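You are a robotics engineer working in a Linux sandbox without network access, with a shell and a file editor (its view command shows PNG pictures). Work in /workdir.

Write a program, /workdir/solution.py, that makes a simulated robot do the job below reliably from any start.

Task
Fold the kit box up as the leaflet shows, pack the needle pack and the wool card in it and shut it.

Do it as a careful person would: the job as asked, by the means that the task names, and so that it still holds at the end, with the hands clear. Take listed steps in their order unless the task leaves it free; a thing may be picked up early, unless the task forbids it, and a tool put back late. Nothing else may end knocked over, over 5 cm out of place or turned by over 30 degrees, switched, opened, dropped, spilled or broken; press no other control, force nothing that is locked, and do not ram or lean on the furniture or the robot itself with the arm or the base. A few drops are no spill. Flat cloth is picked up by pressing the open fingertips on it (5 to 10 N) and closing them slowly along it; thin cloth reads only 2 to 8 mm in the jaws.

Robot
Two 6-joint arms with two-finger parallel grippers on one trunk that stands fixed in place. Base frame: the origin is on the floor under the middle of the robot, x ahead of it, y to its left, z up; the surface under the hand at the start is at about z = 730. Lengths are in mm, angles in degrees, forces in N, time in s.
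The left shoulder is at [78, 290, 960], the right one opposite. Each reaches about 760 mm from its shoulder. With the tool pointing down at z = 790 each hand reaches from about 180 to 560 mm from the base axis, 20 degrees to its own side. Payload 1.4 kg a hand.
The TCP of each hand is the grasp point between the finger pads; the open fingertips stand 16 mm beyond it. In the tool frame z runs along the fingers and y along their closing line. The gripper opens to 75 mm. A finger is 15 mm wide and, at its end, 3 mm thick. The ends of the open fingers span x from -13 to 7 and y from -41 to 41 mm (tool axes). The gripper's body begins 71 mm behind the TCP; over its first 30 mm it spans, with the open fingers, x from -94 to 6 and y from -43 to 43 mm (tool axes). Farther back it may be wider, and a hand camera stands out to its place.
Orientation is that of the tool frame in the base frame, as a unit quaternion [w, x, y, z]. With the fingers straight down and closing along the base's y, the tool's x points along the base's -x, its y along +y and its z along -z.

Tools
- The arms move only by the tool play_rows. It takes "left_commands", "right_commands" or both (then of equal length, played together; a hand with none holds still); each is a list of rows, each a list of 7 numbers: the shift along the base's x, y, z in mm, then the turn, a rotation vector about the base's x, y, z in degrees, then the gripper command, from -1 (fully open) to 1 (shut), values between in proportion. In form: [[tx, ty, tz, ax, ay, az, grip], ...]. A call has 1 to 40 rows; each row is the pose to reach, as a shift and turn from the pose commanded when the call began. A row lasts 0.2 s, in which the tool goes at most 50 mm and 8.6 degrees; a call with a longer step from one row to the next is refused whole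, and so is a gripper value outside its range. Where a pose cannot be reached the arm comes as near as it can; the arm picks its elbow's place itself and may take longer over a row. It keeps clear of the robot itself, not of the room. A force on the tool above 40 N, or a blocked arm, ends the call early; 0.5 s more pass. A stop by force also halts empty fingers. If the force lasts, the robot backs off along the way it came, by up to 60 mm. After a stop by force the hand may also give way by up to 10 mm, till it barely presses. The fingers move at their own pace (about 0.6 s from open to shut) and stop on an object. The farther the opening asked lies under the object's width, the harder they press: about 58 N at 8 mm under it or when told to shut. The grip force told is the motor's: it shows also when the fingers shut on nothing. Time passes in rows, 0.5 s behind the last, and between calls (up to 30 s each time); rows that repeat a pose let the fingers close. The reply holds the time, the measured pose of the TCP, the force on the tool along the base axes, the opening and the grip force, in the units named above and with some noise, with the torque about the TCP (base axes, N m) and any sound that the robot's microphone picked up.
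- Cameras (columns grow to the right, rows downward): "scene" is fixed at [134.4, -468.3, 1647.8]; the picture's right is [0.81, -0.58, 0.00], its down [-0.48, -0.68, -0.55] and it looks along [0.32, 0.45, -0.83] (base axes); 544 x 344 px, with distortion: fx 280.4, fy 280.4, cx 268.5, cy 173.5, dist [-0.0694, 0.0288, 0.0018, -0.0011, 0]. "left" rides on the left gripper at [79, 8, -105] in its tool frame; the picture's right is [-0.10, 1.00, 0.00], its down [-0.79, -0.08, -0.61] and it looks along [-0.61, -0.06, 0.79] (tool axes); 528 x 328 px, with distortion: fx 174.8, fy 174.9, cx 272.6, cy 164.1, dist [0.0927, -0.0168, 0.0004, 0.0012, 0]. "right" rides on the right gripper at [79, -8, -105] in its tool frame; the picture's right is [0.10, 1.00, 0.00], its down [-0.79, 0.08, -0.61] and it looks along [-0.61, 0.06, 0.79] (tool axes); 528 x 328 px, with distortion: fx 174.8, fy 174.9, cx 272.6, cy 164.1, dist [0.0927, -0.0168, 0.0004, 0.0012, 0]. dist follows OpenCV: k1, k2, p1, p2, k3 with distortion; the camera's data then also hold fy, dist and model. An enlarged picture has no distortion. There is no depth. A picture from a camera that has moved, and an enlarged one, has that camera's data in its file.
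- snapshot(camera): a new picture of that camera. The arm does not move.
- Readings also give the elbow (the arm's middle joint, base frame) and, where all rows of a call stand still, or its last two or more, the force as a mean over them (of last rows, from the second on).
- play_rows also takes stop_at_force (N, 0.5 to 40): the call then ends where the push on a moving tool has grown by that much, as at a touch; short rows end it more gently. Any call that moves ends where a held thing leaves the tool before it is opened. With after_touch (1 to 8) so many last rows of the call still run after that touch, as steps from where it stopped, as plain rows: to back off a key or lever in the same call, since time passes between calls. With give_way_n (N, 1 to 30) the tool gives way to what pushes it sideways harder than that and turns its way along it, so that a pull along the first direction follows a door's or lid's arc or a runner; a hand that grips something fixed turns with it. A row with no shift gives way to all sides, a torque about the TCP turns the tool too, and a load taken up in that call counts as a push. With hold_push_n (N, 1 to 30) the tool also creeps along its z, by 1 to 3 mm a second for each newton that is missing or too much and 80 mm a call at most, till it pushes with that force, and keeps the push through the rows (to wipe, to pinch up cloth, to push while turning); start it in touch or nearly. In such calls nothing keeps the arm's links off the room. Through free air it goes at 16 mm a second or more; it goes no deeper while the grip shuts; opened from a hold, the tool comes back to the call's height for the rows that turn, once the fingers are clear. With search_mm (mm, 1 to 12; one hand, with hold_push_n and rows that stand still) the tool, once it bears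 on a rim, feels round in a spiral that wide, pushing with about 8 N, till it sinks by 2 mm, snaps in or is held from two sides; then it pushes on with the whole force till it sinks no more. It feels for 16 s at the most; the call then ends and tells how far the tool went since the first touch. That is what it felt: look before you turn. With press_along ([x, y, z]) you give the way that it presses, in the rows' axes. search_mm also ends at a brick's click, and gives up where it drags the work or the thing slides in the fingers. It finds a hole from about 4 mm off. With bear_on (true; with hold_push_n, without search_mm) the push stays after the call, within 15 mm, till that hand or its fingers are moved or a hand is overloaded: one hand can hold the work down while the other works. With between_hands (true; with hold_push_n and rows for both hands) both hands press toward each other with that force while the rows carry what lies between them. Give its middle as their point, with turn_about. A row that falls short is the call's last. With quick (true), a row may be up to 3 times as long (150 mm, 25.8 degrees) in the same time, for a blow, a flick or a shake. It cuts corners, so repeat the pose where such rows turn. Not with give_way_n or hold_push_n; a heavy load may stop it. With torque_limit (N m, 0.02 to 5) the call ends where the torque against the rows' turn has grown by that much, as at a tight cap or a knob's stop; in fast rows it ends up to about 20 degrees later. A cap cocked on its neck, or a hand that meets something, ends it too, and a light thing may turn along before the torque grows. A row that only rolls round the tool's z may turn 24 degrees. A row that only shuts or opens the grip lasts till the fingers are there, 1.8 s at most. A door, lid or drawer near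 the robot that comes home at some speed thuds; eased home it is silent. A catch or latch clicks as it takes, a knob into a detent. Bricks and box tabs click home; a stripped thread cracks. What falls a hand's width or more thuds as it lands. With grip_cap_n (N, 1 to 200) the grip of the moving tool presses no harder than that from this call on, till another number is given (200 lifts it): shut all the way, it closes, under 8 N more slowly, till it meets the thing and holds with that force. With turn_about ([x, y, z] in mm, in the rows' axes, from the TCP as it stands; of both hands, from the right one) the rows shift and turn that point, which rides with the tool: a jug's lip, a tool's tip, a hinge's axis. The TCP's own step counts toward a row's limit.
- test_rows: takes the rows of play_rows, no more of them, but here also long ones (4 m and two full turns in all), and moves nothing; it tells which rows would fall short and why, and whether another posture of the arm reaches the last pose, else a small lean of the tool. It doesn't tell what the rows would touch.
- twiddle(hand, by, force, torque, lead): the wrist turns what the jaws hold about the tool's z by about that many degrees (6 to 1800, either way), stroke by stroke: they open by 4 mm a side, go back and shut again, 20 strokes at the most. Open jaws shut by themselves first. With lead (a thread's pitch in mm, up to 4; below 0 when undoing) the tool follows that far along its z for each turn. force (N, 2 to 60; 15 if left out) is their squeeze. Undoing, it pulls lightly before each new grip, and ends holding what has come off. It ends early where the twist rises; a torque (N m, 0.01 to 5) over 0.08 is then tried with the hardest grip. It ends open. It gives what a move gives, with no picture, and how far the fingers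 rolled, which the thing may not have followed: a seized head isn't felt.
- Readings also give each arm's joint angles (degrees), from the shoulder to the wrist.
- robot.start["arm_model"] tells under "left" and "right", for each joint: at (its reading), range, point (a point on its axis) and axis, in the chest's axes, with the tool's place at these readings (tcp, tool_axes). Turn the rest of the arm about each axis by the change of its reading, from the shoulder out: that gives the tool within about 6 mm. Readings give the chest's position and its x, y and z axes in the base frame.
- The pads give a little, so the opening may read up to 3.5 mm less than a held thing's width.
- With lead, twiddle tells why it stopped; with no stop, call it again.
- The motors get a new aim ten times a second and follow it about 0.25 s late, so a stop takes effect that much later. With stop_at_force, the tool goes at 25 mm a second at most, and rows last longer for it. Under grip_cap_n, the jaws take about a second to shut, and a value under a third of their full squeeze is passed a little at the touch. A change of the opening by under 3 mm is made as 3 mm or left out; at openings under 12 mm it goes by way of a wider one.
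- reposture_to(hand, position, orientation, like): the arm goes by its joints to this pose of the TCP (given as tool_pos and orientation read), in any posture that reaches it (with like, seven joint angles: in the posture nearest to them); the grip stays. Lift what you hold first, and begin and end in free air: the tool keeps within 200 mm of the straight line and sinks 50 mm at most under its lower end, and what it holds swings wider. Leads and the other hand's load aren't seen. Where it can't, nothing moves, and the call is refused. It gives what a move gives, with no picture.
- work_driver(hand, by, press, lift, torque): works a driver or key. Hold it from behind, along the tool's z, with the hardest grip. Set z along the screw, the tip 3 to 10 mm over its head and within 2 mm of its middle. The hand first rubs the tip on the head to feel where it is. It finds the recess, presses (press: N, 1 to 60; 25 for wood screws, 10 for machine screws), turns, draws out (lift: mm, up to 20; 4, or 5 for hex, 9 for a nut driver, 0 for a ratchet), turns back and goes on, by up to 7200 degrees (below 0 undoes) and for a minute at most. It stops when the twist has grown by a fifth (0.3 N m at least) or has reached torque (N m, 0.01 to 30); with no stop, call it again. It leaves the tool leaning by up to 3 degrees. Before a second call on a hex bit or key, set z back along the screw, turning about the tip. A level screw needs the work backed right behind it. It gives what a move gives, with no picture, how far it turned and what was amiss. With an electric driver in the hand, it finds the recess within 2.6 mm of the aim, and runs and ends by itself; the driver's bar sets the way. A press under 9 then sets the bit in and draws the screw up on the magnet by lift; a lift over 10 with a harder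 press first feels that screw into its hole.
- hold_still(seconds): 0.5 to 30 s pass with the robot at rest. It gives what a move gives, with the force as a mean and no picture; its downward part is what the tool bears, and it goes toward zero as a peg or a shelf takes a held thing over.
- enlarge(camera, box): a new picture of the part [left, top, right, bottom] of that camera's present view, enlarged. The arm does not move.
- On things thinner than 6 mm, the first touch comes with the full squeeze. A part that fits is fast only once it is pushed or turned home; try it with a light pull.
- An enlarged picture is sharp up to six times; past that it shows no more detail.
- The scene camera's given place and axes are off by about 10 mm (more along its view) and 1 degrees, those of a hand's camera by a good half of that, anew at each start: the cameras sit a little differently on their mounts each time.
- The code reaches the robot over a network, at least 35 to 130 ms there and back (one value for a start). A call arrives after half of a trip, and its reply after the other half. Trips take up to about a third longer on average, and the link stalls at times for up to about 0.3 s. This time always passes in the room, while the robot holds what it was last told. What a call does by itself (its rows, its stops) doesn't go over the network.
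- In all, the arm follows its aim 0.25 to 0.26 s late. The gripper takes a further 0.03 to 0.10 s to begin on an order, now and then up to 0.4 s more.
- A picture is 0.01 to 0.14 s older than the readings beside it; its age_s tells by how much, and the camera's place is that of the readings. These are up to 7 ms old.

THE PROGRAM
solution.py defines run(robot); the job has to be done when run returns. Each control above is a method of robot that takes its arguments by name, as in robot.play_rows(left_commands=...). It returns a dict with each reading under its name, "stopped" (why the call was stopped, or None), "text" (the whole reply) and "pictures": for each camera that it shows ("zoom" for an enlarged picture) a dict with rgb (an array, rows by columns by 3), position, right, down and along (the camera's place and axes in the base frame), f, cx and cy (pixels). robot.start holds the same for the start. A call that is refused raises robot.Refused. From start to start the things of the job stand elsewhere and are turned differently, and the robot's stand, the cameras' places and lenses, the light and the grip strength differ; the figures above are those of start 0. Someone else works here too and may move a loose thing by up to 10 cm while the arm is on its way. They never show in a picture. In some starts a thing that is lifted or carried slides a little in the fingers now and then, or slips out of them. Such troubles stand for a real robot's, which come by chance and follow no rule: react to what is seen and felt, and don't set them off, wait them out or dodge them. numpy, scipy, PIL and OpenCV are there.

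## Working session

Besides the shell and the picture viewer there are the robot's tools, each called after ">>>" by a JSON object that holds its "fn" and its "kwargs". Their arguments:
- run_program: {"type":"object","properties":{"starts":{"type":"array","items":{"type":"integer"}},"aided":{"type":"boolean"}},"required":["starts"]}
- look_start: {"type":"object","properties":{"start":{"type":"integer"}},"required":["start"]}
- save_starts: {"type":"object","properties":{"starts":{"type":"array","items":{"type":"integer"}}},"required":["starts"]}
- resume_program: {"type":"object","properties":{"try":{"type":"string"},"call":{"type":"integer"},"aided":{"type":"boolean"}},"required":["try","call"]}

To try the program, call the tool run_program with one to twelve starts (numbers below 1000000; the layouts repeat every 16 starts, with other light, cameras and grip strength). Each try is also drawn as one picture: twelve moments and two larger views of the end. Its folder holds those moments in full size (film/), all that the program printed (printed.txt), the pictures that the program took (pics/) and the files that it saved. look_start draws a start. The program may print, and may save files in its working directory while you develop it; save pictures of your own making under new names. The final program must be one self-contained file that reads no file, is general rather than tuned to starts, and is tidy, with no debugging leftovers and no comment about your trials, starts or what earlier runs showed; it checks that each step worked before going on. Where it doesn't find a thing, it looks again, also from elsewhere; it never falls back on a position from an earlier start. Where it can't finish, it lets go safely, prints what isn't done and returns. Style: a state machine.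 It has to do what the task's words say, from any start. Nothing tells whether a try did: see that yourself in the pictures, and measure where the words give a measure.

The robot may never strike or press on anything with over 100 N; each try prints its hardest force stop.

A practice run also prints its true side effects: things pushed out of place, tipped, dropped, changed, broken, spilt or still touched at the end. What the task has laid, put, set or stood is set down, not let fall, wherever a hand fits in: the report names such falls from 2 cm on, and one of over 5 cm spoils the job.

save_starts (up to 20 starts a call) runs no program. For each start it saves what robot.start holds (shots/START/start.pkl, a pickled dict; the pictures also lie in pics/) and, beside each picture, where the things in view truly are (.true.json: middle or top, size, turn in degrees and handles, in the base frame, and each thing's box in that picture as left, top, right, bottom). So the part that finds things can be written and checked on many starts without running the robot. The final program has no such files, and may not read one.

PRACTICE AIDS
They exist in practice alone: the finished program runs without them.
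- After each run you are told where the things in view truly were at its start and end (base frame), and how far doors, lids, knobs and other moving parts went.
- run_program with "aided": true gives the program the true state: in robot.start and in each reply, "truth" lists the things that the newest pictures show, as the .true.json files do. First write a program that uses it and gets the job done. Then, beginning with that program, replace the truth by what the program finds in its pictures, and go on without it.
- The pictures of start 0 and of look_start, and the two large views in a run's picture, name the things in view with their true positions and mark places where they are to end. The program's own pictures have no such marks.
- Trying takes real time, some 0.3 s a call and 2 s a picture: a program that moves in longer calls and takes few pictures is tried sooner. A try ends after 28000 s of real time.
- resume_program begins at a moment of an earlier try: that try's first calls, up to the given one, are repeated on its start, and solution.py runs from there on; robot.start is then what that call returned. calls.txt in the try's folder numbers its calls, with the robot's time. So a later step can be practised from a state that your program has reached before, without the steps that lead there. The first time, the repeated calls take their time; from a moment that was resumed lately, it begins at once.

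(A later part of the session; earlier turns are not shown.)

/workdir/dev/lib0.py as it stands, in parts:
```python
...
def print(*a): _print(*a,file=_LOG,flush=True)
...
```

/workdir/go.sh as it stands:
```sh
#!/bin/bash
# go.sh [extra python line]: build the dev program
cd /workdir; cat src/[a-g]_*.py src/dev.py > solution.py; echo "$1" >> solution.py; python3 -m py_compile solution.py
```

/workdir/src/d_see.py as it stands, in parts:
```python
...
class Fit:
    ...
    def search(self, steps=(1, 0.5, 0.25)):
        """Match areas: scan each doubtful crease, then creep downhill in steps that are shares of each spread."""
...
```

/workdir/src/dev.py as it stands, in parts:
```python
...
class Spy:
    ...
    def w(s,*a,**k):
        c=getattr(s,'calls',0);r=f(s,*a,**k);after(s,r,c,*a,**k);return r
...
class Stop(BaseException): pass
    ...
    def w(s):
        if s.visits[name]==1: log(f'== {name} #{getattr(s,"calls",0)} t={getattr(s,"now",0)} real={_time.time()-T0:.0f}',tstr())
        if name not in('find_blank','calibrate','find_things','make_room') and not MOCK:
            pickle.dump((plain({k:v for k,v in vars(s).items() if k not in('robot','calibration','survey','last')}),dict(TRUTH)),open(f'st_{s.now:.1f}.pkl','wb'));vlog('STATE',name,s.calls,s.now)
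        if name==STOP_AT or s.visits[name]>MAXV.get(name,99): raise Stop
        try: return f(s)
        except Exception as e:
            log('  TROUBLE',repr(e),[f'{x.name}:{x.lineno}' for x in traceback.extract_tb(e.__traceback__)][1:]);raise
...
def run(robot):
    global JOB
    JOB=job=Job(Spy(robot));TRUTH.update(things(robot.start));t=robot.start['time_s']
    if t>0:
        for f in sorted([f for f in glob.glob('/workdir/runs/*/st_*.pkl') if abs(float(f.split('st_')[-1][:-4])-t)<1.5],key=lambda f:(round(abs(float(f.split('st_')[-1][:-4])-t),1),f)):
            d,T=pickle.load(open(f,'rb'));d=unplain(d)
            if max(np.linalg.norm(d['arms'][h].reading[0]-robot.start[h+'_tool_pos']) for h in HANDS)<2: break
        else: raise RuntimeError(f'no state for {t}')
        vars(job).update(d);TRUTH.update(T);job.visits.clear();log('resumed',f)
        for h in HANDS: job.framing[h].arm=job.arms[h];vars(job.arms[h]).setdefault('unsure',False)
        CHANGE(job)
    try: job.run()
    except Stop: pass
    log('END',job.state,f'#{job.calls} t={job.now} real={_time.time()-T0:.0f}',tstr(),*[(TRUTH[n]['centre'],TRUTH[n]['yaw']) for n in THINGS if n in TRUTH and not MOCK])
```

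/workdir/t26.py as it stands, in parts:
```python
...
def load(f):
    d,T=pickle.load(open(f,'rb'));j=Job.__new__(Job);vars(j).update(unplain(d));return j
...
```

View /workdir/runs/085_start31/film.png

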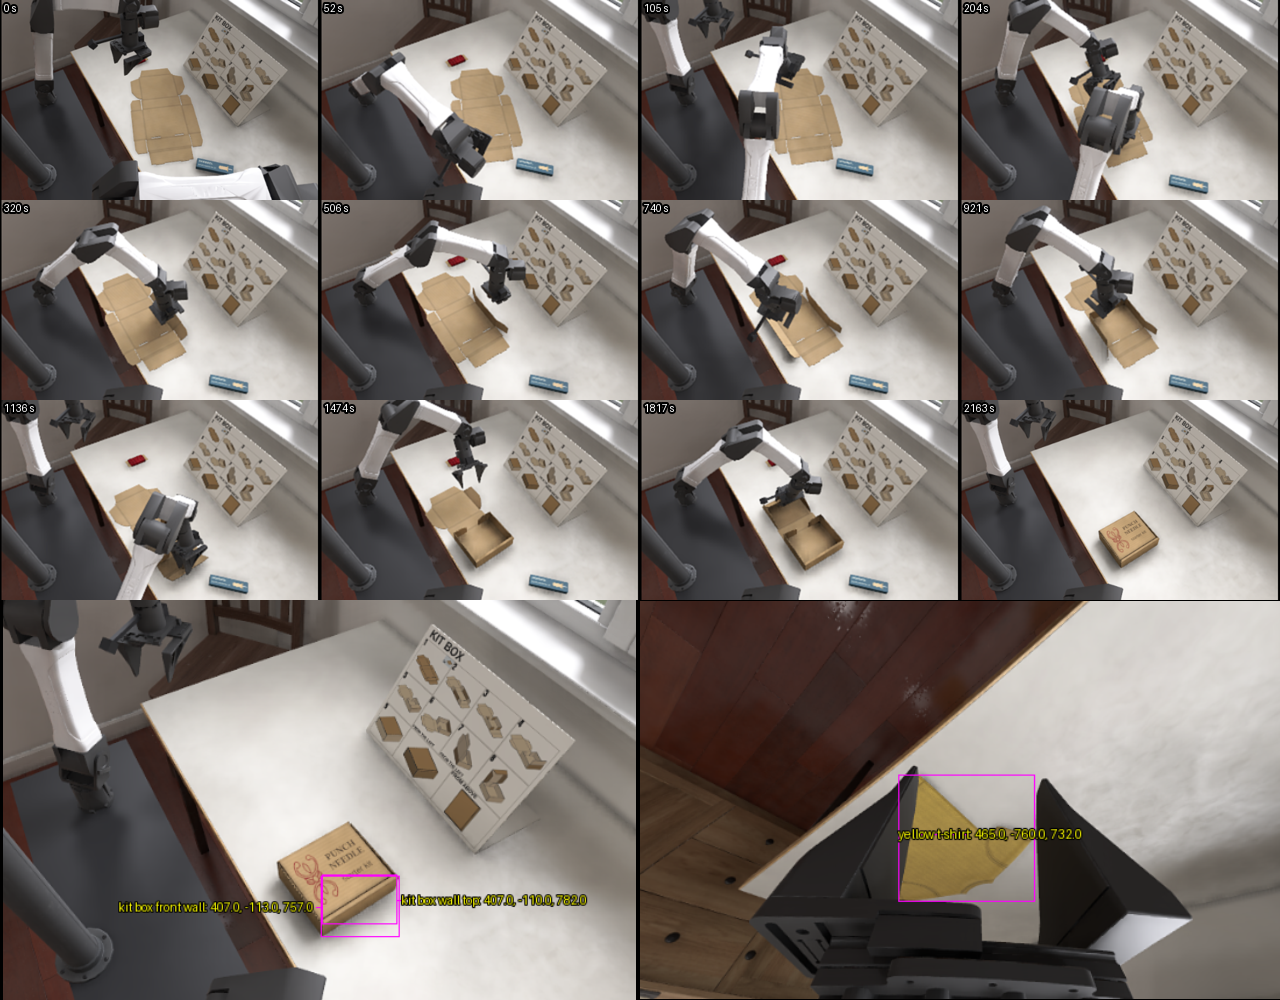

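```bash
cd /workdir; awk '/== shut/{f=1} f' runs/085_start31/calls_log.txt | sed -E 's/\| \[[-0-9, ]*\] [-0-9.]* t0//; s/ [a-z_\/]*:/ /' | cut -c1-190 | head -70; grep -h "NOTE" runs/085_start{17,22,27,31}/log.txt | grep -v -E "click|passed its|blocked" | cut -c1-220
```

```text
== shut #1018 t=2037.5 real=1098 [412, -55] 2.0 t0 bw=41 fw=90 iw=98 lbe=90 lfe=90 llw=90 ls=90 lf=79 rbe=91 rfe=90 rlw=90 rs=89 wt=81
STATE shut 1018 2037.5
   #1019 1030 l[ -1.2 253.6 110. ] m[ 1.2 -0.4 -0.1] w0 F1 L5 r[  8.3 -49.5 120.2] m[0.  0.2 2.1] w75 F1 L5  bw=41 wt=81
   #1020 1557 l[  1.9 189.7  82.8] m[-1.9 -1.5  1.1] w0 F1 L6 r[  8.2 -49.5 120.2] m[0.1 0.2 2.1] w75 F1 L5  bw=41 wt=81
   #1021 1030 l[  1.6 189.4  82.9] m[-1.6 -1.2  1. ] w0 F1 L6 r[ -1.3 -91.4  47.1] m[1.3 1.4 1.2] w12 F1 L5  bw=41 wt=81
   #1022 418 l[ -1.3 188.3  83. ] m[ 1.3 -0.1  0.9] w0 F1 L5 r[ -0.6 -90.   47.8] m[0.6 0.  0.5] w12 F1 L5  bw=41 wt=81
   #1023 418 l[ -0.  188.3  84.1] m[ 0.  -0.1 -0.2] w0 F1 L2 r[ -0.4 -90.2  47.9] m[0.4 0.2 0.4] w12 F1 L5  bw=41 wt=81
   #1024 1560 l[ -0.  188.2  84.1] m[ 0.   0.  -0.2] w0 F1 L2 r[ -0.3 -78.2  47.3] m[0.3 2.7 1. ] w12 F2 L7  bw=41 wt=81
   #1025 1561 l[ -0.  188.2  84.1] m[ 0.   0.  -0.2] w0 F1 L2 r[ -0.5 -77.   46.3] m[ 0.5  1.  -2.3] w12 F3 L7  bw=41 wt=81
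   #1026 1562 l[  0.1 188.2  84.1] m[-0.1  0.  -0.2] w0 F1 L2 r[ -0.6 -78.8  44. ] m[0.6 0.8 1.3] w12 F10 L38  bw=41 wt=81
   #1027 1563 l[ -1.2 158.7  82.6] m[ 1.2 -0.5  1.2] w0 F2 L5 r[ -0.6 -78.8  44. ] m[0.6 0.8 1.3] w12 F10 L38  bw=46 wt=81
   #1028 1554 l[ -1.3 126.7 107.5] m[ 1.3  2.6 -2.7] w0 F2 L8 r[ -0.6 -78.4  44.1] m[0.6 0.4 1.2] w12 F10 L37  bw=66 wt=81
   #1029 1554 l[ -0.9  66.2 118.3] m[ 0.9  2.3 -1.5] w0 F3 L10 r[ -0.6 -78.5  44. ] m[0.6 0.5 1.3] w12 F9 L34  bw=90 l=10 wt=81
   #1030 1554 l[ -0.9  51.2 115.5] m[ 0.9 -0.8 -3.4] w0 F4 L15 r[ -0.6 -78.5  44. ] m[0.6 0.5 1.3] w12 F8 L34  bw=90 l=23 wt=81
   #1031 1554 l[ -0.8  37.3 109.8] m[ 0.8  0.4 -5.2] w0 F5 L17 r[ -0.7 -78.2  44. ] m[0.7 0.2 1.3] w12 F9 L33  bw=90 l=36 wt=81
   #1032 1554 l[-0.8 25.1 98.9] m[ 0.8  2.6 -3.4] w0 F6 L14 r[ -0.4 -77.4  45. ] m[ 0.4 -0.6  0.3] w12 F6 L22  bw=90 l=49 wt=81
   #1033 1554 l[-0.8 16.3 86.3] m[ 0.8  3.5 -1.9] w0 F4 L12 r[ -0.4 -77.4  44.9] m[ 0.4 -0.6  0.4] w12 F7 L22  bw=90 l=62 wt=81
   #1034 1554 l[-0.5 13.8 85.1] m[ 0.5  5.4 -1.7] w0 F5 L12 r[ -0.3 -77.1  47.8] m[ 0.3 -0.9 -0.7] w12 F5 L9  bw=90 l=64 wt=81
   #1035 1554 l[-1.1 13.9 85.3] m[ 1.1  3.8 -5. ] w0 F11 L27 r[ -0.3 -77.4  49.8] m[ 0.3 -0.6 -0.3] w12 F7 L18  bw=90 l=62 wt=81
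   #1036 1554 l[-1.7 14.1 82.9] m[ 1.7  1.1 -8.9] w0 F18 L60 r[ -0.3 -77.1  50.2] m[ 0.3 -0.9 -0.7] w12 F7 L20  bw=90 l=62 wt=81
  NOTE 1554 row 1 (left hand): the force on the tool passed its limit at 40 N (the readings are from after the stop); the commanded pose is now the measured one
   #1037 1554 l[-4.4 16.9 53.2] m[ 4.4 -3.6 14.2] w0 F1 L49 r[  2.4 -73.4  50.5] m[-2.4 -4.6 -1.6] w12 F1 L7  bw=90 l=92 wt=82
  TROUBLE Trouble('the robot stopped a move') ['shut:1977', 'w:2030', 'shut_lid:1568', 'step:1554', 'move_both:369', 'play:405']
   #1038 1048 l[-7.2 25.6 90.5] m[ 3.1 -2.5  7.7] w0 F1 L17 r[  2.4 -74.3  67.7] m[-0.1  0.2  0.1] w12 F1 L8  bw=87 l=91 wt=82
   #1039 1030 r[  2.3 -74.4  67.7] m[0.  0.2 0.1] w12 F1 L7  bw=87 l=91 wt=82
   #1040 1030 r[  2.3 -74.3  67.7] m[0.1 0.2 0.1] w12 F1 L7  bw=87 l=91 wt=82
   #1041 1053 r[  1.7 -74.7  67.8] m[ 0.6  0.4 -0.1] w27 F1 L1  bw=87 l=91 wt=82
   #1042 1054 r[  0.6 -95.1 111.4] m[ 1.5 -0.   1.7] w27 F1 L9  bw=87 l=91 wt=82
   #1043 1048 r[ -0.1 -95.4 140.7] m[2.2 0.3 2.4] w27 F2 L10  bw=87 l=91 wt=82
   #1044 1030  bw=87 l=91 wt=82
   #1045 1030 l[-64.3 121.5 156.8] m[-0.5 -0.4 -1.8] w75 F1 L8  bw=87 l=91 wt=82
   #1046 1030 l[-76.9 106.3 130.2] m[-0.3  0.2 -2.6] w75 F1 L9  bw=87 l=91 wt=82
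   #1048 1030 l[-62.6  24.1 107.2] m[-0.2 -1.4 -0.4] w75 F2 L7  bw=87 l=91 wt=82
   #1050 1030 l[-54.6  62.4  82.8] m[ 0.2 -0.2  0.4] w75 F1 L3  bw=87 l=91 wt=82
   #1052 1030 l[-91.    8.5 120.7] m[-0.9 -0.4 -2.2] w75 F1 L1  bw=87 l=91 wt=82
  see l (402,-46,3) err[-4.7 -0.3  1. ] bw=88/87 l=12/91 q0.73/158/2
STATE shut 1053 2103.8
   #1054 1030 l[  2.2 108.4 185.1] m[-2.2  1.5 -1.4] w0 F0 L9  bw=87 l=91 wt=82
   #1055 1557 l[  1.   91.3 119.6] m[-1.   0.5 -3.4] w0 F1 L11  bw=87 l=91 wt=82
   #1056 1030 l[  0.8  91.4 118.8] m[-0.8  0.4 -2.6] w0 F1 L11 r[  0.2 -90.   51.9] m[-0.2  0.  -3.6] w13 F1 L10  bw=87 l=91 wt=82
   #1057 418 l[ -0.   91.8 116.8] m[ 0.  -0.  -0.7] w0 F3 L5 r[ -1.5 -90.1  46.6] m[1.5 0.1 1.7] w13 F1 L7  bw=87 l=91 wt=82
   #1058 418 l[  0.3  91.6 117.2] m[-0.3  0.2 -1.1] w0 F2 L6 r[ -0.6 -89.2  47.4] m[ 0.6 -0.8  0.9] w13 F2 L3  bw=87 l=91 wt=82
   #1059 418 l[  0.3  91.5 117.2] m[-0.3  0.3 -1.1] w0 F2 L6 r[ -0.1 -90.   47.4] m[ 0.1 -0.   0.9] w13 F1 L2  bw=87 l=91 wt=82
   #1060 1560 l[  0.4  91.5 117.2] m[-0.4  0.3 -1.1] w0 F2 L6 r[  2.1 -76.7  48.3] m[-2.1  1.2  0. ] w13 F1 L2  bw=87 l=91 wt=82
   #1061 1561 l[  0.5  91.4 117.3] m[-0.5  0.3 -1.2] w0 F2 L6 r[  1.7 -76.9  45.7] m[-1.7  0.9 -1.7] w13 F2 L9  bw=87 l=91 wt=82
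   #1062 1562 l[  0.5  91.4 117.3] m[-0.5  0.3 -1.2] w0 F2 L6 r[  1.4 -79.3  42.4] m[-1.4  1.3  2.9] w14 F7 L40  bw=87 l=91 wt=82
   #1063 1563 l[  0.8  61.9 116.6] m[-0.8 -0.1 -0.5] w0 F3 L7 r[  1.5 -79.3  42.4] m[-1.5  1.3  2.9] w14 F6 L40  bw=87 l=91 wt=82
   #1064 1554 l[  1.3  58.8 117. ] m[-1.3  3.  -0.8] w0 F3 L6 r[  1.7 -79.3  42.3] m[-1.7  1.3  3. ] w14 F8 L38  bw=87 l=91 wt=82
   #1065 1554 l[  2.   52.8 118. ] m[-2.   8.6 -2. ] w0 F3 L6 r[ -0.3 -81.3  41.1] m[0.3 3.3 4.2] w11 F8 L34 | [407, -45] 2.0 t9 bw=87 l=88 wt=94
   #1066 1554 l[  0.8  37.4 113.8] m[-0.8 10.  -2.5] w0 F2 L6 r[  0.7 -78.8  40.2] m[-0.7  0.8  5.1] w14 F7 L34 | [405, -40] 3.0 t8 bw=87 l=87 wt=95
   #1067 1554 l[  3.4  22.4 107.7] m[-3.4 12.4 -4.2] w0 F3 L8 r[  0.6 -77.6  40.2] m[-0.6 -0.4  5.1] w14 F6 L34 | [405, -40] 3.0 t7 bw=87 l=87 wt=95
   #1068 1554 l[ 1.6 13.  96.1] m[-1.6 12.1 -2. ] w0 F3 L8 r[  0.1 -76.4  41.4] m[-0.1 -1.6  3.9] w13 F5 L22  bw=87 l=86 wt=94
   #1069 1554 l[ 0.6  6.8 81.9] m[-0.6 10.8  0.9] w0 F2 L8 r[  0.1 -76.4  41.4] m[-0.1 -1.6  3.9] w13 F5 L22  bw=87 l=86 wt=94
   #1070 1554 l[ 1.7  4.9 79.2] m[-1.7 12.2  2.5] w0 F2 L11 r[ -0.2 -73.8  43.6] m[ 0.2 -4.2  3.5] w14 F1 L4  bw=87 l=85 wt=94
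   #1071 1554 l[-2.6  5.3 65.8] m[ 2.6 10.3 12.9] w0 F2 L13 r[ -0.9 -68.8  44.9] m[ 0.9 -9.2  4.6] w14 F2 L9  bw=87 l=86 wt=94
   #1072 1554 l[-3.   7.2 54.5] m[ 3.   6.  17.8] w0 F6 L41 r[ -1.1 -68.4  44.8] m[ 1.1 -9.6  4.7] w14 F4 L12  bw=87 l=92 wt=94
   #1073 1554 l[-3.8  9.6 49. ] m[ 3.8  1.8 16.7] w0 F9 L57 r[ -0.7 -68.9  44.6] m[ 0.7 -9.1  4.3] w14 F2 L4  bw=88 l=95 wt=94
   #1074 1554 l[-4.1  9.9 48.9] m[ 4.1  0.8 12.4] w0 F12 L59 r[ -1.  -69.8  44.8] m[ 1.  -8.2  3.1] w14 F2 L9  bw=88 l=95 wt=94
   #1075 1554 l[-3.4  9.8 50.3] m[3.4 0.6 8.7] w0 F8 L40 r[  0.1 -75.4  45.9] m[-0.1 -2.6 -1.4] w14 F2 L6  bw=88 l=95 wt=94
   #1076 1570 l[-3.4  9.8 50.3] m[3.4 0.6 8.7] w0 F7 L40 r[   2.7 -102.5   68.9] m[-2.7 -1.1 -0.5] w14 F1 L6  bw=88 l=95 wt=94
   #1077 1571 l[-3.1  9.6 50.2] m[3.1 2.  4.9] w0 F8 L40 r[   3.2 -102.8   69.4] m[-3.2 -0.8 -1. ] w14 F1 L5  bw=88 l=95 wt=94
   #1078 1572 l[-3.1  9.7 50.1] m[3.1 1.9 5. ] w0 F7 L40 r[   3.7 -102.7   69.4] m[-3.7 -0.9 -1. ] w14 F1 L5  bw=88 l=95 wt=94
   #1079 1048 l[ -1.3   8.5 106.2] m[ 1.3  3.  -1.1] w0 F2 L5 r[   4.  -102.8   69.7] m[-4.  -0.8 -1.3] w14 F1 L5  bw=88 l=95 wt=94
  shut_lid #1053-1079
   #1080 1030 r[   4.3 -102.8   69.9] m[-4.3 -0.8 -1.5] w14 F1 L5  bw=88 l=95 wt=94
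   #1081 1030 r[   4.3 -102.8   70. ] m[-4.3 -0.8 -1.6] w14 F1 L4  bw=88 l=95 wt=94
   #1082 1030 r[-68.8  26.8 110.5] m[ 0.7  0.3 -0.2] w75 F2 L2  bw=88 l=95 wt=94
   #1084 1030 r[-58.   71.7  92.8] m[-0.1  1.2 -0. ] w75 F2 L5  bw=88 l=95 wt=94
  see r (400,-35,4) err[-3.   1.3  0.5] bw=88/88 l=92/95 q1.00/378/2
STATE shut 1085 2156.4
  NOTE overlook/travel:1030  left hand out of reach, approached as far as the arm can: row 9 (row 9: the arm would meet the other arm; shor
  NOTE overlook/travel:1033  left hand out of reach, approached as far as the arm can: row 1 (row 1: the arm would meet the other arm; shor
  NOTE back_wall/lift_lid:1517  left hand out of reach, approached as far as the arm can: row 15 (row 15: the arm would meet the other arm; sh
  NOTE back_wall/lift_lid:1517  left hand out of reach, approached as far as the arm can: row 15 (row 15: the arm would meet the other arm; sh
  NOTE arrange/slide:1272  left hand out of reach, approached as far as the arm can: row 20 (row 20: the arm would meet the robot's body;
  NOTE slide/press:1230  right hand out of reach, approached as far as the arm can: row 2 (row 2: the arm would meet the other arm; sho
```

```bash
cd /workdir; sed -n 175,290p src/d_see.py
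```

```text
        self.cameras = [view.camera() for view in views]
        self.size = 3 + len(self.names)
        self.spread = vec(*place, *[creases[name] for name in self.names], *np.repeat(camera * len(views), 3))
        self.values = np.zeros(len(self.spread))
        self.covariance = np.diag(self.spread[:self.size] ** 2)
        self.share, self.count = 0.0, 0

    def model(self, values):
        old = self.prior
        angles = {name: old.angles[name] + value for name, value in zip(self.names, values[3:])}
        return (Box(*(vec(old.x, old.y, old.yaw) + values[:3]), {**old.angles, **angles}),
                [(place + change[:3], turn(change[3:]) @ axes)
                 for (place, axes), change in zip(self.cameras, values[self.size:].reshape(-1, 6))])

    @property
    def box(self):
        return self.model(self.values)[0]

    def rates(self):
        """How the rim points move with each unknown of the box."""
        steps = 0.01 * np.eye(len(self.values))[:self.size]
        return (vec(*[self.model(self.values + step)[0].rim[0] for step in steps]) - self.box.rim[0]) / 0.01

    def cost(self, values):
        box, cameras = self.model(values)
        return (sum(view.mismatch(box, camera) for view, camera in zip(self.views, cameras))
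                + 8 * np.sum((values / self.spread) ** 2))

    def search(self, steps=(1, 0.5, 0.25)):
        """Match areas: scan each doubtful crease, then creep downhill in steps that are shares of each spread."""
        axes, best = np.diag(self.spread), self.cost(self.values)
        for share in steps:
            for sweep in range(12):
                start = best
                for i in np.flatnonzero(self.spread >= 3):
                    scan = 3 <= i < self.size and self.spread[i] > 10 and share == 1 and sweep < 2
                    trials = [self.values + move * axes[i]
                              for move in (np.linspace(-5, 2.5, 31) if scan else (-share, share))]
                    costs = [self.cost(trial) for trial in trials]
                    if min(costs) < best:
                        best, self.values = min(costs), trials[np.argmin(costs)]
                if best > start - 3:
                    break
        return self

    def refine(self, reaches=(8, 5, 3, 2, 2)):
        """Match edges. Notes the share of the outline that was found, and the doubt that is left."""
        stiffness = np.diag(EDGE_NOISE / self.spread ** 2)
        for reach in reaches:
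            (box, cameras), rates, parts = self.model(self.values), self.rates(), []
            for view, camera in zip(self.views, cameras):
                index, points, at, normal = view.outline(box, camera)
                offset, clear = view.edges(at, normal, reach)
                parts.append([part[clear]
                              for part in (-offset, *view.slopes(points, at, normal, camera, rates[:, index]))])
            misses, by_box, by_camera = zip(*parts)
            miss, slopes = np.concatenate(misses), np.hstack([np.vstack(by_box), block_diag(*by_camera)])
            for _ in range(4):
                weight = np.nan_to_num(1 / (1 + (miss / max(0.6, reach / 4)) ** 2))
                normal = slopes.T @ (slopes * weight[:, None]) + stiffness
                step = -np.linalg.solve(normal, slopes.T @ np.nan_to_num(weight * miss) + stiffness @ self.values)
                self.values += step
                miss = miss + slopes @ step
        self.count = np.count_nonzero(abs(miss) < 1.2)
        self.share = self.count / max(len(miss), 1)
        self.covariance = EDGE_NOISE * np.linalg.inv(normal)[:self.size, :self.size]
        return self

    def foresee(self, views, other_arm, table_edge):
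        """For each imagined view: the doubt that it would leave, and how much of the outline it would show."""
        box, rates, results = self.box, self.rates(), []
        known = block_diag(np.linalg.inv(self.covariance), np.diag(np.repeat(CAMERA_DOUBT, 3) ** -2))
        for view in views:
            camera = view.camera()
            index, points, at, normal = view.outline(box, camera)
            clear = view.on_plane(at + 4 * normal, TABLE, camera)[:, 0] > table_edge
            clear &= ~behind(other_arm, camera[0], points - camera[0])
            slopes = np.hstack(view.slopes(points, at, normal, camera, rates[:, index]))[clear]
            variances = np.diag(np.linalg.inv(known + slopes.T @ slopes / EDGE_NOISE))
            results.append((np.sqrt(variances[:self.size]), clear.sum()))
        return results


CELL = 5.0
GRID = np.dstack([*np.meshgrid(np.arange(100, 900, CELL), np.arange(-700, 700, CELL), indexing="ij"),
                  np.full((160, 280), TABLE)])


def from_above(views, kind):
    """In how many views each cell of the table's plane shows as table, as card, or at all (open)."""
    return sum(view.sample(getattr(view, kind), view.pixels(GRID, view.camera())).astype("f4") for view in views)


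def find_blank(views):
    """The place and turn at which the flat blank best covers the card that is seen."""
    evidence, finds = from_above(views, "card") - from_above(views, "table"), []
    for yaw in range(-180, 180, 6):
        shape = np.zeros((151, 151), "u1")
        for *_, outline in PANELS.values():
            corners = vec(*outline) @ turn(Z * yaw)[:2, :2].T / CELL + 75
            cv2.fillPoly(shape, [corners[:, ::-1].round().astype("i4")], 1)
        weights = 1.6 * shape - 0.6 * cv2.dilate(shape, np.ones((15, 15)))
        score = cv2.filter2D(evidence, -1, weights.astype("f4"), borderType=cv2.BORDER_CONSTANT)
        finds.append((score.max(), *GRID.reshape(-1, 3)[score.argmax(), :2], yaw))
    return Box(*max(finds)[1:])


def find_table_edge(views, box):
    """The x at which the white table begins. Where that does not show, as far as the flat blank reaches."""
    blank = cv2.convexHull(((box.cloud[:, 1::-1] - GRID[0, 0, 1::-1]) / CELL).astype("i4"))
    bare = (abs(GRID[..., 1]) < 320) & (cv2.fillConvexPoly(np.zeros(GRID.shape[:2], "u1"), blank, 1) == 0)
    white, seen = (np.convolve((from_above(views, kind) * bare).sum(1), np.ones(5), "valid")
                   for kind in ("table", "open"))
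    xs = GRID[5:-4, 0, 0]
    step = (white[5:] / (seen[5:] + 50) - (white[:-5] + 50) / (seen[:-5] + 50)) * (xs < box.x - 80)
    return xs[step.argmax()] if step.max() > 0.25 else box.cloud[:, 0].min()
```

```bash
cd /workdir; ./go.sh "
def CHANGE(j):
    h=j.front_hand;box=j.box
    for v,f in ((-70,20),(-70,28),(-68,28),(-68,34)):
        j.press(h,Aim(box.place(0,v,56),leaning(-box.back,0),0),f);j.wait(1);j.lift(h,20)
    raise SystemExit"; sed -i 's/^        CHANGE(job)$/        try: CHANGE(job)\n        except SystemExit: return/' src/dev.py solution.py; tail -8 solution.py
```

```text
    except Stop: pass
    log('END',job.state,f'#{job.calls} t={job.now} real={_time.time()-T0:.0f}',tstr(),*[(TRUTH[n]['centre'],TRUTH[n]['yaw']) for n in THINGS if n in TRUTH and not MOCK])

def CHANGE(j):
    h=j.front_hand;box=j.box
    for v,f in ((-70,20),(-70,28),(-68,28),(-68,34)):
        j.press(h,Aim(box.place(0,v,56),leaning(-box.back,0),0),f);j.wait(1);j.lift(h,20)
    raise SystemExit
```

>>> {"fn": "resume_program", "kwargs": {"try": "084_start7", "call": 644, "aided": true}}

```text
start 7: the program ran to its end; ended at 1380 s after 22 calls; force stops 0; side effects: none; picture: runs/086_start7/film.png
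truly, at the start (base frame, mm): kit box middle [437.0, -26.0, 731.0], turned -3.0 degrees; needle pack middle [560.0, -330.0, 740.0], turned 102.0 degrees; kit box inside top [438.0, -24.0, 733.0], turned -3.0 degrees; wool card middle [488.0, 358.0, 739.0], turned -7.0 degrees; kit box left front ear middle [320.0, -122.0, 731.0], turned to -0.0 degrees (shut 90.0, open 0.0); kit box left side middle [325.0, -20.0, 731.0], turned to -0.0 degrees (shut 90.0, open 0.0); kit box left back ear middle [331.0, 82.0, 731.0], turned to 0.0 degrees (shut 90.0, open 0.0); kit box front wall middle [432.0, -128.0, 731.0], turned to -0.0 degrees (shut 90.0, open 0.0); kit box wall top middle [430.0, -157.0, 731.0], turned to -0.0 degrees (shut 90.0, open 0.0); kit box left lid wing middle [347.0, 182.0, 731.0], turned to 0.0 degrees (shut 90.0, open 0.0); kit box inner wall middle [429.0, -185.0, 731.0], turned to -0.0 degrees (shut 90.0, open 0.0); kit box back wall middle [443.0, 76.0, 731.0], turned to -0.0 degrees (shut 90.0, open 0.0); kit box lid middle [449.0, 173.0, 731.0], turned to 0.0 degrees (shut 90.0, open 0.0); kit box lid flap middle [454.0, 265.0, 731.0], turned to 0.0 degrees (shut 90.0, open 0.0); kit box right front ear middle [544.0, -135.0, 731.0], turned to -0.0 degrees (shut 90.0, open 0.0); kit box right side middle [549.0, -32.0, 731.0], turned to -0.0 degrees (shut 90.0, open 0.0)
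truly, at the end (base frame, mm): kit box middle [400.0, -51.0, 732.0], turned 2.0 degrees; needle pack middle [560.0, -330.0, 740.0], turned 102.0 degrees; kit box inside top [400.0, -49.0, 733.0], turned 2.0 degrees; wool card middle [488.0, 358.0, 739.0], turned -7.0 degrees; kit box wall top middle [403.0, -125.0, 782.0], turned to 94.9 degrees (shut 90.0, open 0.0); kit box inner wall middle [403.0, -121.0, 757.0], turned to 84.3 degrees (shut 90.0, open 0.0); kit box front wall middle [404.0, -128.0, 757.0], turned to 89.5 degrees (shut 90.0, open 0.0); kit box right side middle [487.0, -48.0, 757.0], turned to 89.8 degrees (shut 90.0, open 0.0); kit box left side middle [314.0, -55.0, 757.0], turned to 90.1 degrees (shut 90.0, open 0.0); kit box right back ear middle [456.0, 24.0, 757.0], turned to 91.4 degrees (shut 90.0, open 0.0); kit box left back ear middle [340.0, 19.0, 757.0], turned to 91.0 degrees (shut 90.0, open 0.0); kit box back wall middle [396.0, 51.0, 731.0], turned to -0.0 degrees (shut 90.0, open 0.0); kit box lid middle [392.0, 148.0, 731.0], turned to 0.0 degrees (shut 90.0, open 0.0); kit box right lid wing middle [494.0, 155.0, 732.0], turned to 0.4 degrees (shut 90.0, open 0.0); kit box left lid wing middle [291.0, 147.0, 732.0], turned to 0.4 degrees (shut 90.0, open 0.0); box leaflet middle [736.0, -7.0, 863.0], turned -79.0 degrees
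truly, parts that move: kit box left front ear turns from 90 (shut) to 0 (open) degrees: -0 at the start, -0 to 91.7 on the way, 89.6 at the end; kit box left side turns from 90 (shut) to 0 (open) degrees: -0 at the start, -0 to 90.1 on the way, 90.1 at the end; kit box left back ear turns from 90 (shut) to 0 (open) degrees: 0 at the start, 0 to 91 on the way, 91 at the end; kit box front wall turns from 90 (shut) to 0 (open) degrees: -0 at the start, -0 to 90.5 on the way, 89.5 at the end; kit box wall top turns from 90 (shut) to 0 (open) degrees: -0 at the start, -0 to 97.9 on the way, 94.9 at the end; kit box left lid wing turns from 90 (shut) to 0 (open) degrees: 0 at the start, 0 to 0.4 on the way, 0.4 at the end; kit box inner wall turns from 90 (shut) to 0 (open) degrees: -0 at the start, -0 to 109.5 on the way, 84.3 at the end; kit box back wall turns from 90 (shut) to 0 (open) degrees: -0 at the start, -0.1 to 0.3 on the way, -0 at the end
```

```bash
cd /workdir; grep -E "#" runs/086*/calls_log.txt | sed -E 's/ [a-z_\/]*:/ /' | cut -c1-170; python3 - <<'EOF'
import pickle
d,T=pickle.load(open('/workdir/runs/084_start7/st_1343.6.pkl','rb'))
for n in ('kit box wall top','kit box inner wall','kit box','kit box lid'): print(n,T[n])
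EOF
```

```text
   #645 1030 r[  0.4 -70.9  65. ] m[-0.4  0.9 -1. ] w0 F2 L8 | [400, -51] 2.0 t0 wt=82
   #646 CHANGE/press:1230 r[ -1.7 -70.4  52.1] m[1.7 0.4 3.9] w0 F16 L52 | [400, -51] 2.0 t0 wt=84
   #647 run/CHANGE:2104 r[ -1.8 -70.5  52. ] m[1.8 0.5 4. ] w0 F17 L52 | [400, -51] 2.0 t0 wt=85
   #648 CHANGE/lift:1048 r[  0.  -70.4  76.9] m[-0.   0.4 -0.9] w0 F2 L6 | [400, -51] 2.0 t0 wt=85
   #649 1030 r[  0.5 -70.6  67.1] m[-0.5  0.6 -3.1] w0 F1 L10 | [400, -51] 2.0 t0 wt=85
   #650 418 r[  0.9 -70.9  63.3] m[-0.9  0.9  0.7] w0 F1 L6 | [400, -51] 2.0 t0 wt=85
   #651 CHANGE/press:1230 r[ -2.8 -70.2  49.8] m[2.8 0.2 6.2] w0 F28 L76 | [400, -51] 2.0 t0 wt=90
   #652 run/CHANGE:2104 r[ -3.1 -70.5  49.4] m[3.1 0.5 6.6] w0 F28 L76 | [400, -51] 2.0 t0 wt=90
   #653 CHANGE/lift:1048 r[  0.1 -70.4  73.1] m[-0.1  0.4  2.9] w0 F2 L8 | [400, -51] 2.0 t0 wt=90
   #654 1030 r[  0.3 -69.3  67. ] m[-0.3  1.3 -3. ] w0 F1 L10 | [400, -51] 2.0 t0 wt=90
   #655 418 r[ -0.5 -66.6  62.2] m[ 0.5 -1.4  1.8] w0 F1 L6 | [400, -51] 2.0 t0 wt=90
   #656 418 r[  2.4 -67.2  63.9] m[-2.4 -0.8  0.1] w0 F3 L7 | [400, -51] 2.0 t0 wt=90
   #657 418 r[  1.  -68.5  64.2] m[-1.   0.5 -0.2] w0 F2 L3 | [400, -51] 2.0 t0 wt=90
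   #658 CHANGE/press:1230 r[ -5.  -70.6  49.1] m[5.  2.6 6.9] w0 F27 L73 | [400, -51] 2.0 t0 wt=91
   #659 run/CHANGE:2104 r[ -5.1 -70.6  49. ] m[5.1 2.6 7. ] w0 F27 L73 | [400, -51] 2.0 t0 wt=91
   #660 CHANGE/lift:1048 r[ -0.  -70.   76.5] m[ 0.   2.  -0.5] w0 F1 L6 | [400, -51] 2.0 t0 wt=91
   #661 1030 r[  0.3 -69.7  66.8] m[-0.3  1.7 -2.8] w0 F2 L9 | [400, -51] 2.0 t0 wt=91
   #662 418 r[ -1.8 -67.5  62.6] m[ 1.8 -0.5  1.4] w0 F2 L5 | [400, -51] 2.0 t0 wt=91
   #663 418 r[ -0.2 -67.6  63.1] m[ 0.2 -0.4  0.9] w0 F1 L2 | [400, -51] 2.0 t0 wt=91
   #664 CHANGE/press:1230 r[ -5.2 -69.1  44.4] m[ 5.2  1.1 11.6] w0 F32 L86 | [400, -51] 2.0 t0 wt=95
   #665 run/CHANGE:2104 r[ -5.3 -69.   44.3] m[ 5.3  1.  11.7] w0 F31 L86 | [400, -51] 2.0 t0 wt=95
   #666 CHANGE/lift:1048 r[  1.4 -66.8  74.2] m[-1.4 -1.2  1.8] w0 F1 L8 | [400, -51] 2.0 t0 wt=95
kit box wall top {'name': 'kit box wall top', 'centre': [403.0, -124.0, 783.0], 'moves': 'turns', 'axis': [-1.0, -0.04, 0.0], 'pivot': [404.0, -128.0, 782.0], 'now': 82.0, 'shut_open': [90.0, 0.0]}
kit box inner wall {'name': 'kit box inner wall', 'centre': [403.0, -121.0, 758.0], 'handles': [[403.0, -120.0, 741.0]], 'moves': 'turns', 'axis': [-1.0, -0.04, 0.0], 'pivot': [403.0, -121.0, 784.0], 'now': 97.2, 'shut_open': [90.0, 0.0]}
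kit box {'name': 'kit box', 'centre': [400.0, -51.0, 731.0], 'size': [173.0, 153.0, 3.0], 'yaw': 2.0, 'tilt': 0, 'foot_top_z': [730.0, 733.0]}
kit box lid {'name': 'kit box lid', 'centre': [392.0, 148.0, 732.0], 'moves': 'turns', 'axis': [1.0, 0.04, 0.0], 'pivot': [395.0, 76.0, 732.0], 'now': -0.2, 'shut_open': [90.0, 0.0]}
```

```bash
cd /workdir; for s in 17 20 22 23 24 25 26 27 28 29 30 31; do echo -n "$s $(grep '== shut' runs/085_start$s/log.txt | grep -oE '(llw|rlw|lf)=[0-9]+' | tr '\n' ' ') $(grep 'see' runs/085_start$s/log.txt | tail -2 | head -1 | grep -oE 'err\[[^]]*\]'): "; awk '/== shut/{f=1} f' runs/085_start$s/calls_log.txt | grep "step:" | sed -n '5,12p' | python3 -c "
import sys,re
for l in sys.stdin:
    F=re.findall(r'w(\d+) F(\d+)',l);F={('g' if int(w)>5 else 'p'):f for w,f in F};a=re.search(r' l=(\d+)',l)
    print(a and a.group(1),'/',F.get('p'),sep='',end=' ')
print()"; done; sed -n '/def shut_lid/,/def press_lid/p' src/f_fold.py | head -5
```

```text
17 llw=87 lf=69 rlw=88  err[ 3.1 -7.6 -1.6]: 49/5 63/6 61/9 64/11 84/11 91/13 91/15 95/5 
20 llw=88 lf=76 rlw=85  err[-3.4  5.6  1.7]: 44/3 57/5 57/2 62/4 84/6 91/9 91/9 92/3 
22 llw=90 lf=81 rlw=97  err[1.7 0.3 0.4]: 50/5 62/2 64/6 64/8 84/9 86/13 88/13 89/7 
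23 llw=89 lf=68 rlw=87  err[ 5.3 -0.8  0.2]: 47/5 60/4 60/8 64/6 84/8 91/10 91/13 94/4 
24 llw=88 lf=72 rlw=90  err[12.1 -5.8 -0.9]: 46/4 59/4 60/6 64/6 84/8 87/9 90/11 91/5 
25 llw=90 lf=79 rlw=89  err[-1.1  0.8  0.2]: 50/4 63/3 65/8 64/13 92/8 92/10 92/10 92/8 
26 llw=86 lf=82 rlw=95  err[7.5 7.4 1.5]: 49/4 62/5 64/7 64/9 84/10 87/11 88/10 94/5 
27 llw=91 lf=81 rlw=97  err[-6.4 10.4  1.8]: 49/4 62/4 64/5 64/7 84/8 86/13 87/13 94/6 
28 llw=87 lf=75 rlw=97  err[ 6.2 -1.   0. ]: 47/4 62/1 62/8 64/6 86/9 87/8 89/10 95/6 
29 llw=87 lf=72 rlw=94  err[-3.6 -2.9 -0.7]: 48/5 61/4 61/7 64/9 86/11 89/13 91/12 95/4 
30 llw=91 lf=76 rlw=87  err[-5.2 -2.4 -0.1]: 48/4 63/5 62/6 64/6 84/10 87/11 89/12 92/3 
31 llw=90 lf=79 rlw=90  err[-4.7 -0.3  1. ]: 49/6 62/4 64/5 62/11 62/18 None/None 92/1 None/None 
    def shut_lid(self, hand):
        """Push the lid over while the other hand holds the front wall and leads the flap in behind it."""
        box, guide = self.box, other(hand)
        rest, lid = box.angles["back wall"] + 4, box.angles["lid"]
        first = lid_push(box, rest, lid)
```

```bash
cd /workdir; awk '/== sides/{f=1} /== ears/{f=0} f' runs/085_start25/log.txt | cut -c1-120 | grep -v TROUBLE | tail -32; grep -n -B7 "passed its limit" runs/085_start25/calls_log.txt | sed -E 's/ [a-z_\/]*:/ /' | cut -c1-140 | sed -n '1,26p'
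```

```text
  slide to (400,100,3)
  see l (401,101,4) err[0.4 2.3 0.2] q0.94/137/1
  stroke ls l cam+1 tilt0 roll33 d10 peak39 N23 room15
  NOTE sides/stroke:1321 row 1 (left hand): the force on the tool passed its limit at 40 N (the readings are from after 
  see l (399,101,4) err[-1.1  1.5  0.3] ls=-0/0 rs=88/87 q0.95/314/2
  stroke ls l cam+1 tilt0 roll33 d10 peak39 N23 room15
  NOTE sides/stroke:1321 row 1 (left hand): the force on the tool passed its limit at 40 N (the readings are from after 
  see l (399,101,4) err[-1.6  1.   0.4] ls=-0/0 rs=88/87 q0.94/309/2
  stroke ls l cam+1 tilt0 roll33 d10 peak39 N23 room15
  NOTE sides/stroke:1321 row 1 (left hand): the force on the tool passed its limit at 40 N (the readings are from after 
  see l (397,100,4) err[-1.5  1.4  0.2] ls=-0/0 rs=88/87 q0.96/319/2
  stroke ls l cam+1 tilt0 roll33 d10 peak39 N23 room16
  NOTE sides/stroke:1321 row 1 (left hand): the force on the tool passed its limit at 40 N (the readings are from after 
  see l (395,100,4) err[-1.6  1.5  0.1] ls=0/0 rs=88/87 q0.98/323/2
  stroke ls l cam+1 tilt0 roll33 d10 peak39 N23 room16
  NOTE sides/stroke:1321 row 1 (left hand): the force on the tool passed its limit at 40 N (the readings are from after 
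  see l (395,101,4) err[-1.9  1.5  0.1] ls=-0/0 rs=88/87 q0.97/320/2
  stroke ls l cam+1 tilt0 roll33 d10 peak39 N23 room16
  NOTE sides/stroke:1321 row 1 (left hand): the force on the tool passed its limit at 40 N (the readings are from after 
  see l (394,101,4) err[-1.5  0.9  0.1] ls=0/0 rs=88/87 q0.97/319/2
  stroke ls l cam+1 tilt0 roll33 d10 peak39 N23 room16
  see l (396,101,4) err[-1.3  1.2  0.2] ls=13/12 q0.98/334/2
  stroke ls l cam+1 tilt0 roll33 d14 peak55 N23 room15
  see l (398,100,5) err[ 0.  -1.2 -0.4] ls=22/23 q0.96/325/2
  stroke ls l cam+1 tilt0 roll33 d16 peak66 N23 room19
  see l (398,100,5) err[-0.7  0.1 -0.4] ls=31/31 q0.96/319/2
  stroke ls l cam+1 tilt15 roll45 d16 peak92 N23 room8
  see l (414,93,5) err[-0.4 -0.3 -0.5] ls=37/38 q0.93/304/2
  stroke ls l cam+1 tilt0 roll33 d19 peak87 N23 room14
  see l (412,92,4) err[-1.   0.5  0.3] ls=49/49 q0.94/333/2
  sweep_side #458-473
  see l (414,93,3) err[-1.6  1.4  0.1] ls=89/88 lfe=-21/-22 lbe=-22/-22 q0.91/339/2
254-   #253 418 l[-116.   -23.7    5.7] m[ 2.1 -1.3  1.3] w75 F2 L4 | [401, 99] 4.0 t0 rs=87
255-   #254 418 l[-113.3  -24.7    9.2] m[-0.6 -0.3 -2.2] w75 F2 L9 | [401, 99] 4.0 t0 rs=87
256-   #255 418 l[-112.1  -26.2    8.3] m[-1.9  1.2 -1.2] w75 F2 L8 | [401, 99] 4.0 t0 rs=87
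257-   #256 1317 l[-114.7  -23.8    0.6] m[ 0.8 -1.2  0.5] w75 F8 L14 | [401, 99] 4.0 t0 rs=87
258-   #257 1319 l[-115.3  -23.8    0.1] m[ 1.3 -1.2  1. ] w75 F9 L22 | [401, 99] 4.0 t0 rs=87
259-   #258 1319 l[-114.8  -23.4   -1. ] m[ 7.1 -1.6  2.4] w63 F14 L23 | [400, 99] 4.0 t0 rs=87
260-   #259 1319 l[-115.4  -23.4   -2.6] m[ 7.7 -1.6  3.9] w62 F25 L48 | [400, 99] 4.0 t0 rs=87
261:  NOTE 1321 row 1 (left hand): the force on the tool passed its limit at 40 N (the readings are from after the stop); the commanded pose
--
275-   #271 1030 l[-115.3  -24.7    8. ] m[ 1.3 -0.3 -1. ] w73 F1 L7 | [400, 99] 4.0 t0 rs=87
276-   #272 418 l[-113.9  -26.3    6.6] m[-0.   1.3  0.4] w73 F2 L4 | [400, 99] 4.0 t0 rs=87
277-   #273 418 l[-113.9  -24.5    6.4] m[-0.  -0.5  0.6] w73 F2 L4 | [400, 99] 4.0 t0 rs=87
278-   #274 1317 l[-115.8  -22.2    0.3] m[ 1.9 -2.8  0.8] w73 F7 L14 | [400, 99] 4.0 t0 rs=87
279-   #275 1319 l[-116.5  -22.5   -0.4] m[ 2.6 -2.5  1.5] w73 F9 L22 | [400, 99] 4.0 t0 rs=87
280-   #276 1319 l[-115.   -21.9   -0.9] m[ 7.3 -3.1  2.3] w64 F12 L23 | [400, 99] 4.0 t0 rs=87
281-   #277 1319 l[-115.5  -21.5   -2.4] m[ 7.8 -3.5  3.8] w64 F25 L48 | [400, 99] 4.0 t0 rs=87
282:  NOTE 1321 row 1 (left hand): the force on the tool passed its limit at 40 N (the readings are from after the stop); the commanded pose
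--
297-   #290 418 l[-114.1  -23.5    6.2] m[ 0.2 -1.5  0.9] w75 F2 L3 | [401, 100] 4.0 t0 rs=87
298-   #291 418 l[-112.4  -25.1    7.2] m[-1.5  0.1 -0.1] w75 F1 L3 | [401, 100] 4.0 t0 rs=87
299-   #292 418 l[-114.2  -24.4    7.2] m[ 0.2 -0.6 -0.2] w75 F1 L3 | [401, 100] 4.0 t0 rs=87
300-   #293 1317 l[-115.7  -25.7    0.5] m[1.8 0.7 0.5] w75 F6 L14 | [401, 100] 4.0 t0 rs=87
301-   #294 1319 l[-115.9  -25.9    0.2] m[2.  0.9 0.8] w75 F9 L23 | [401, 100] 4.0 t0 rs=87
302-   #295 1319 l[-114.9  -25.3   -1. ] m[7.2 0.3 2.4] w63 F13 L23 | [400, 99] 4.0 t0 rs=87
303-   #296 1319 l[-115.4  -25.5   -2.5] m[7.7 0.5 3.9] w63 F24 L48 | [400, 99] 4.0 t0 rs=87
304:  NOTE 1321 row 1 (left hand): the force on the tool passed its limit at 40 N (the readings are from after the stop); the commanded pose
```

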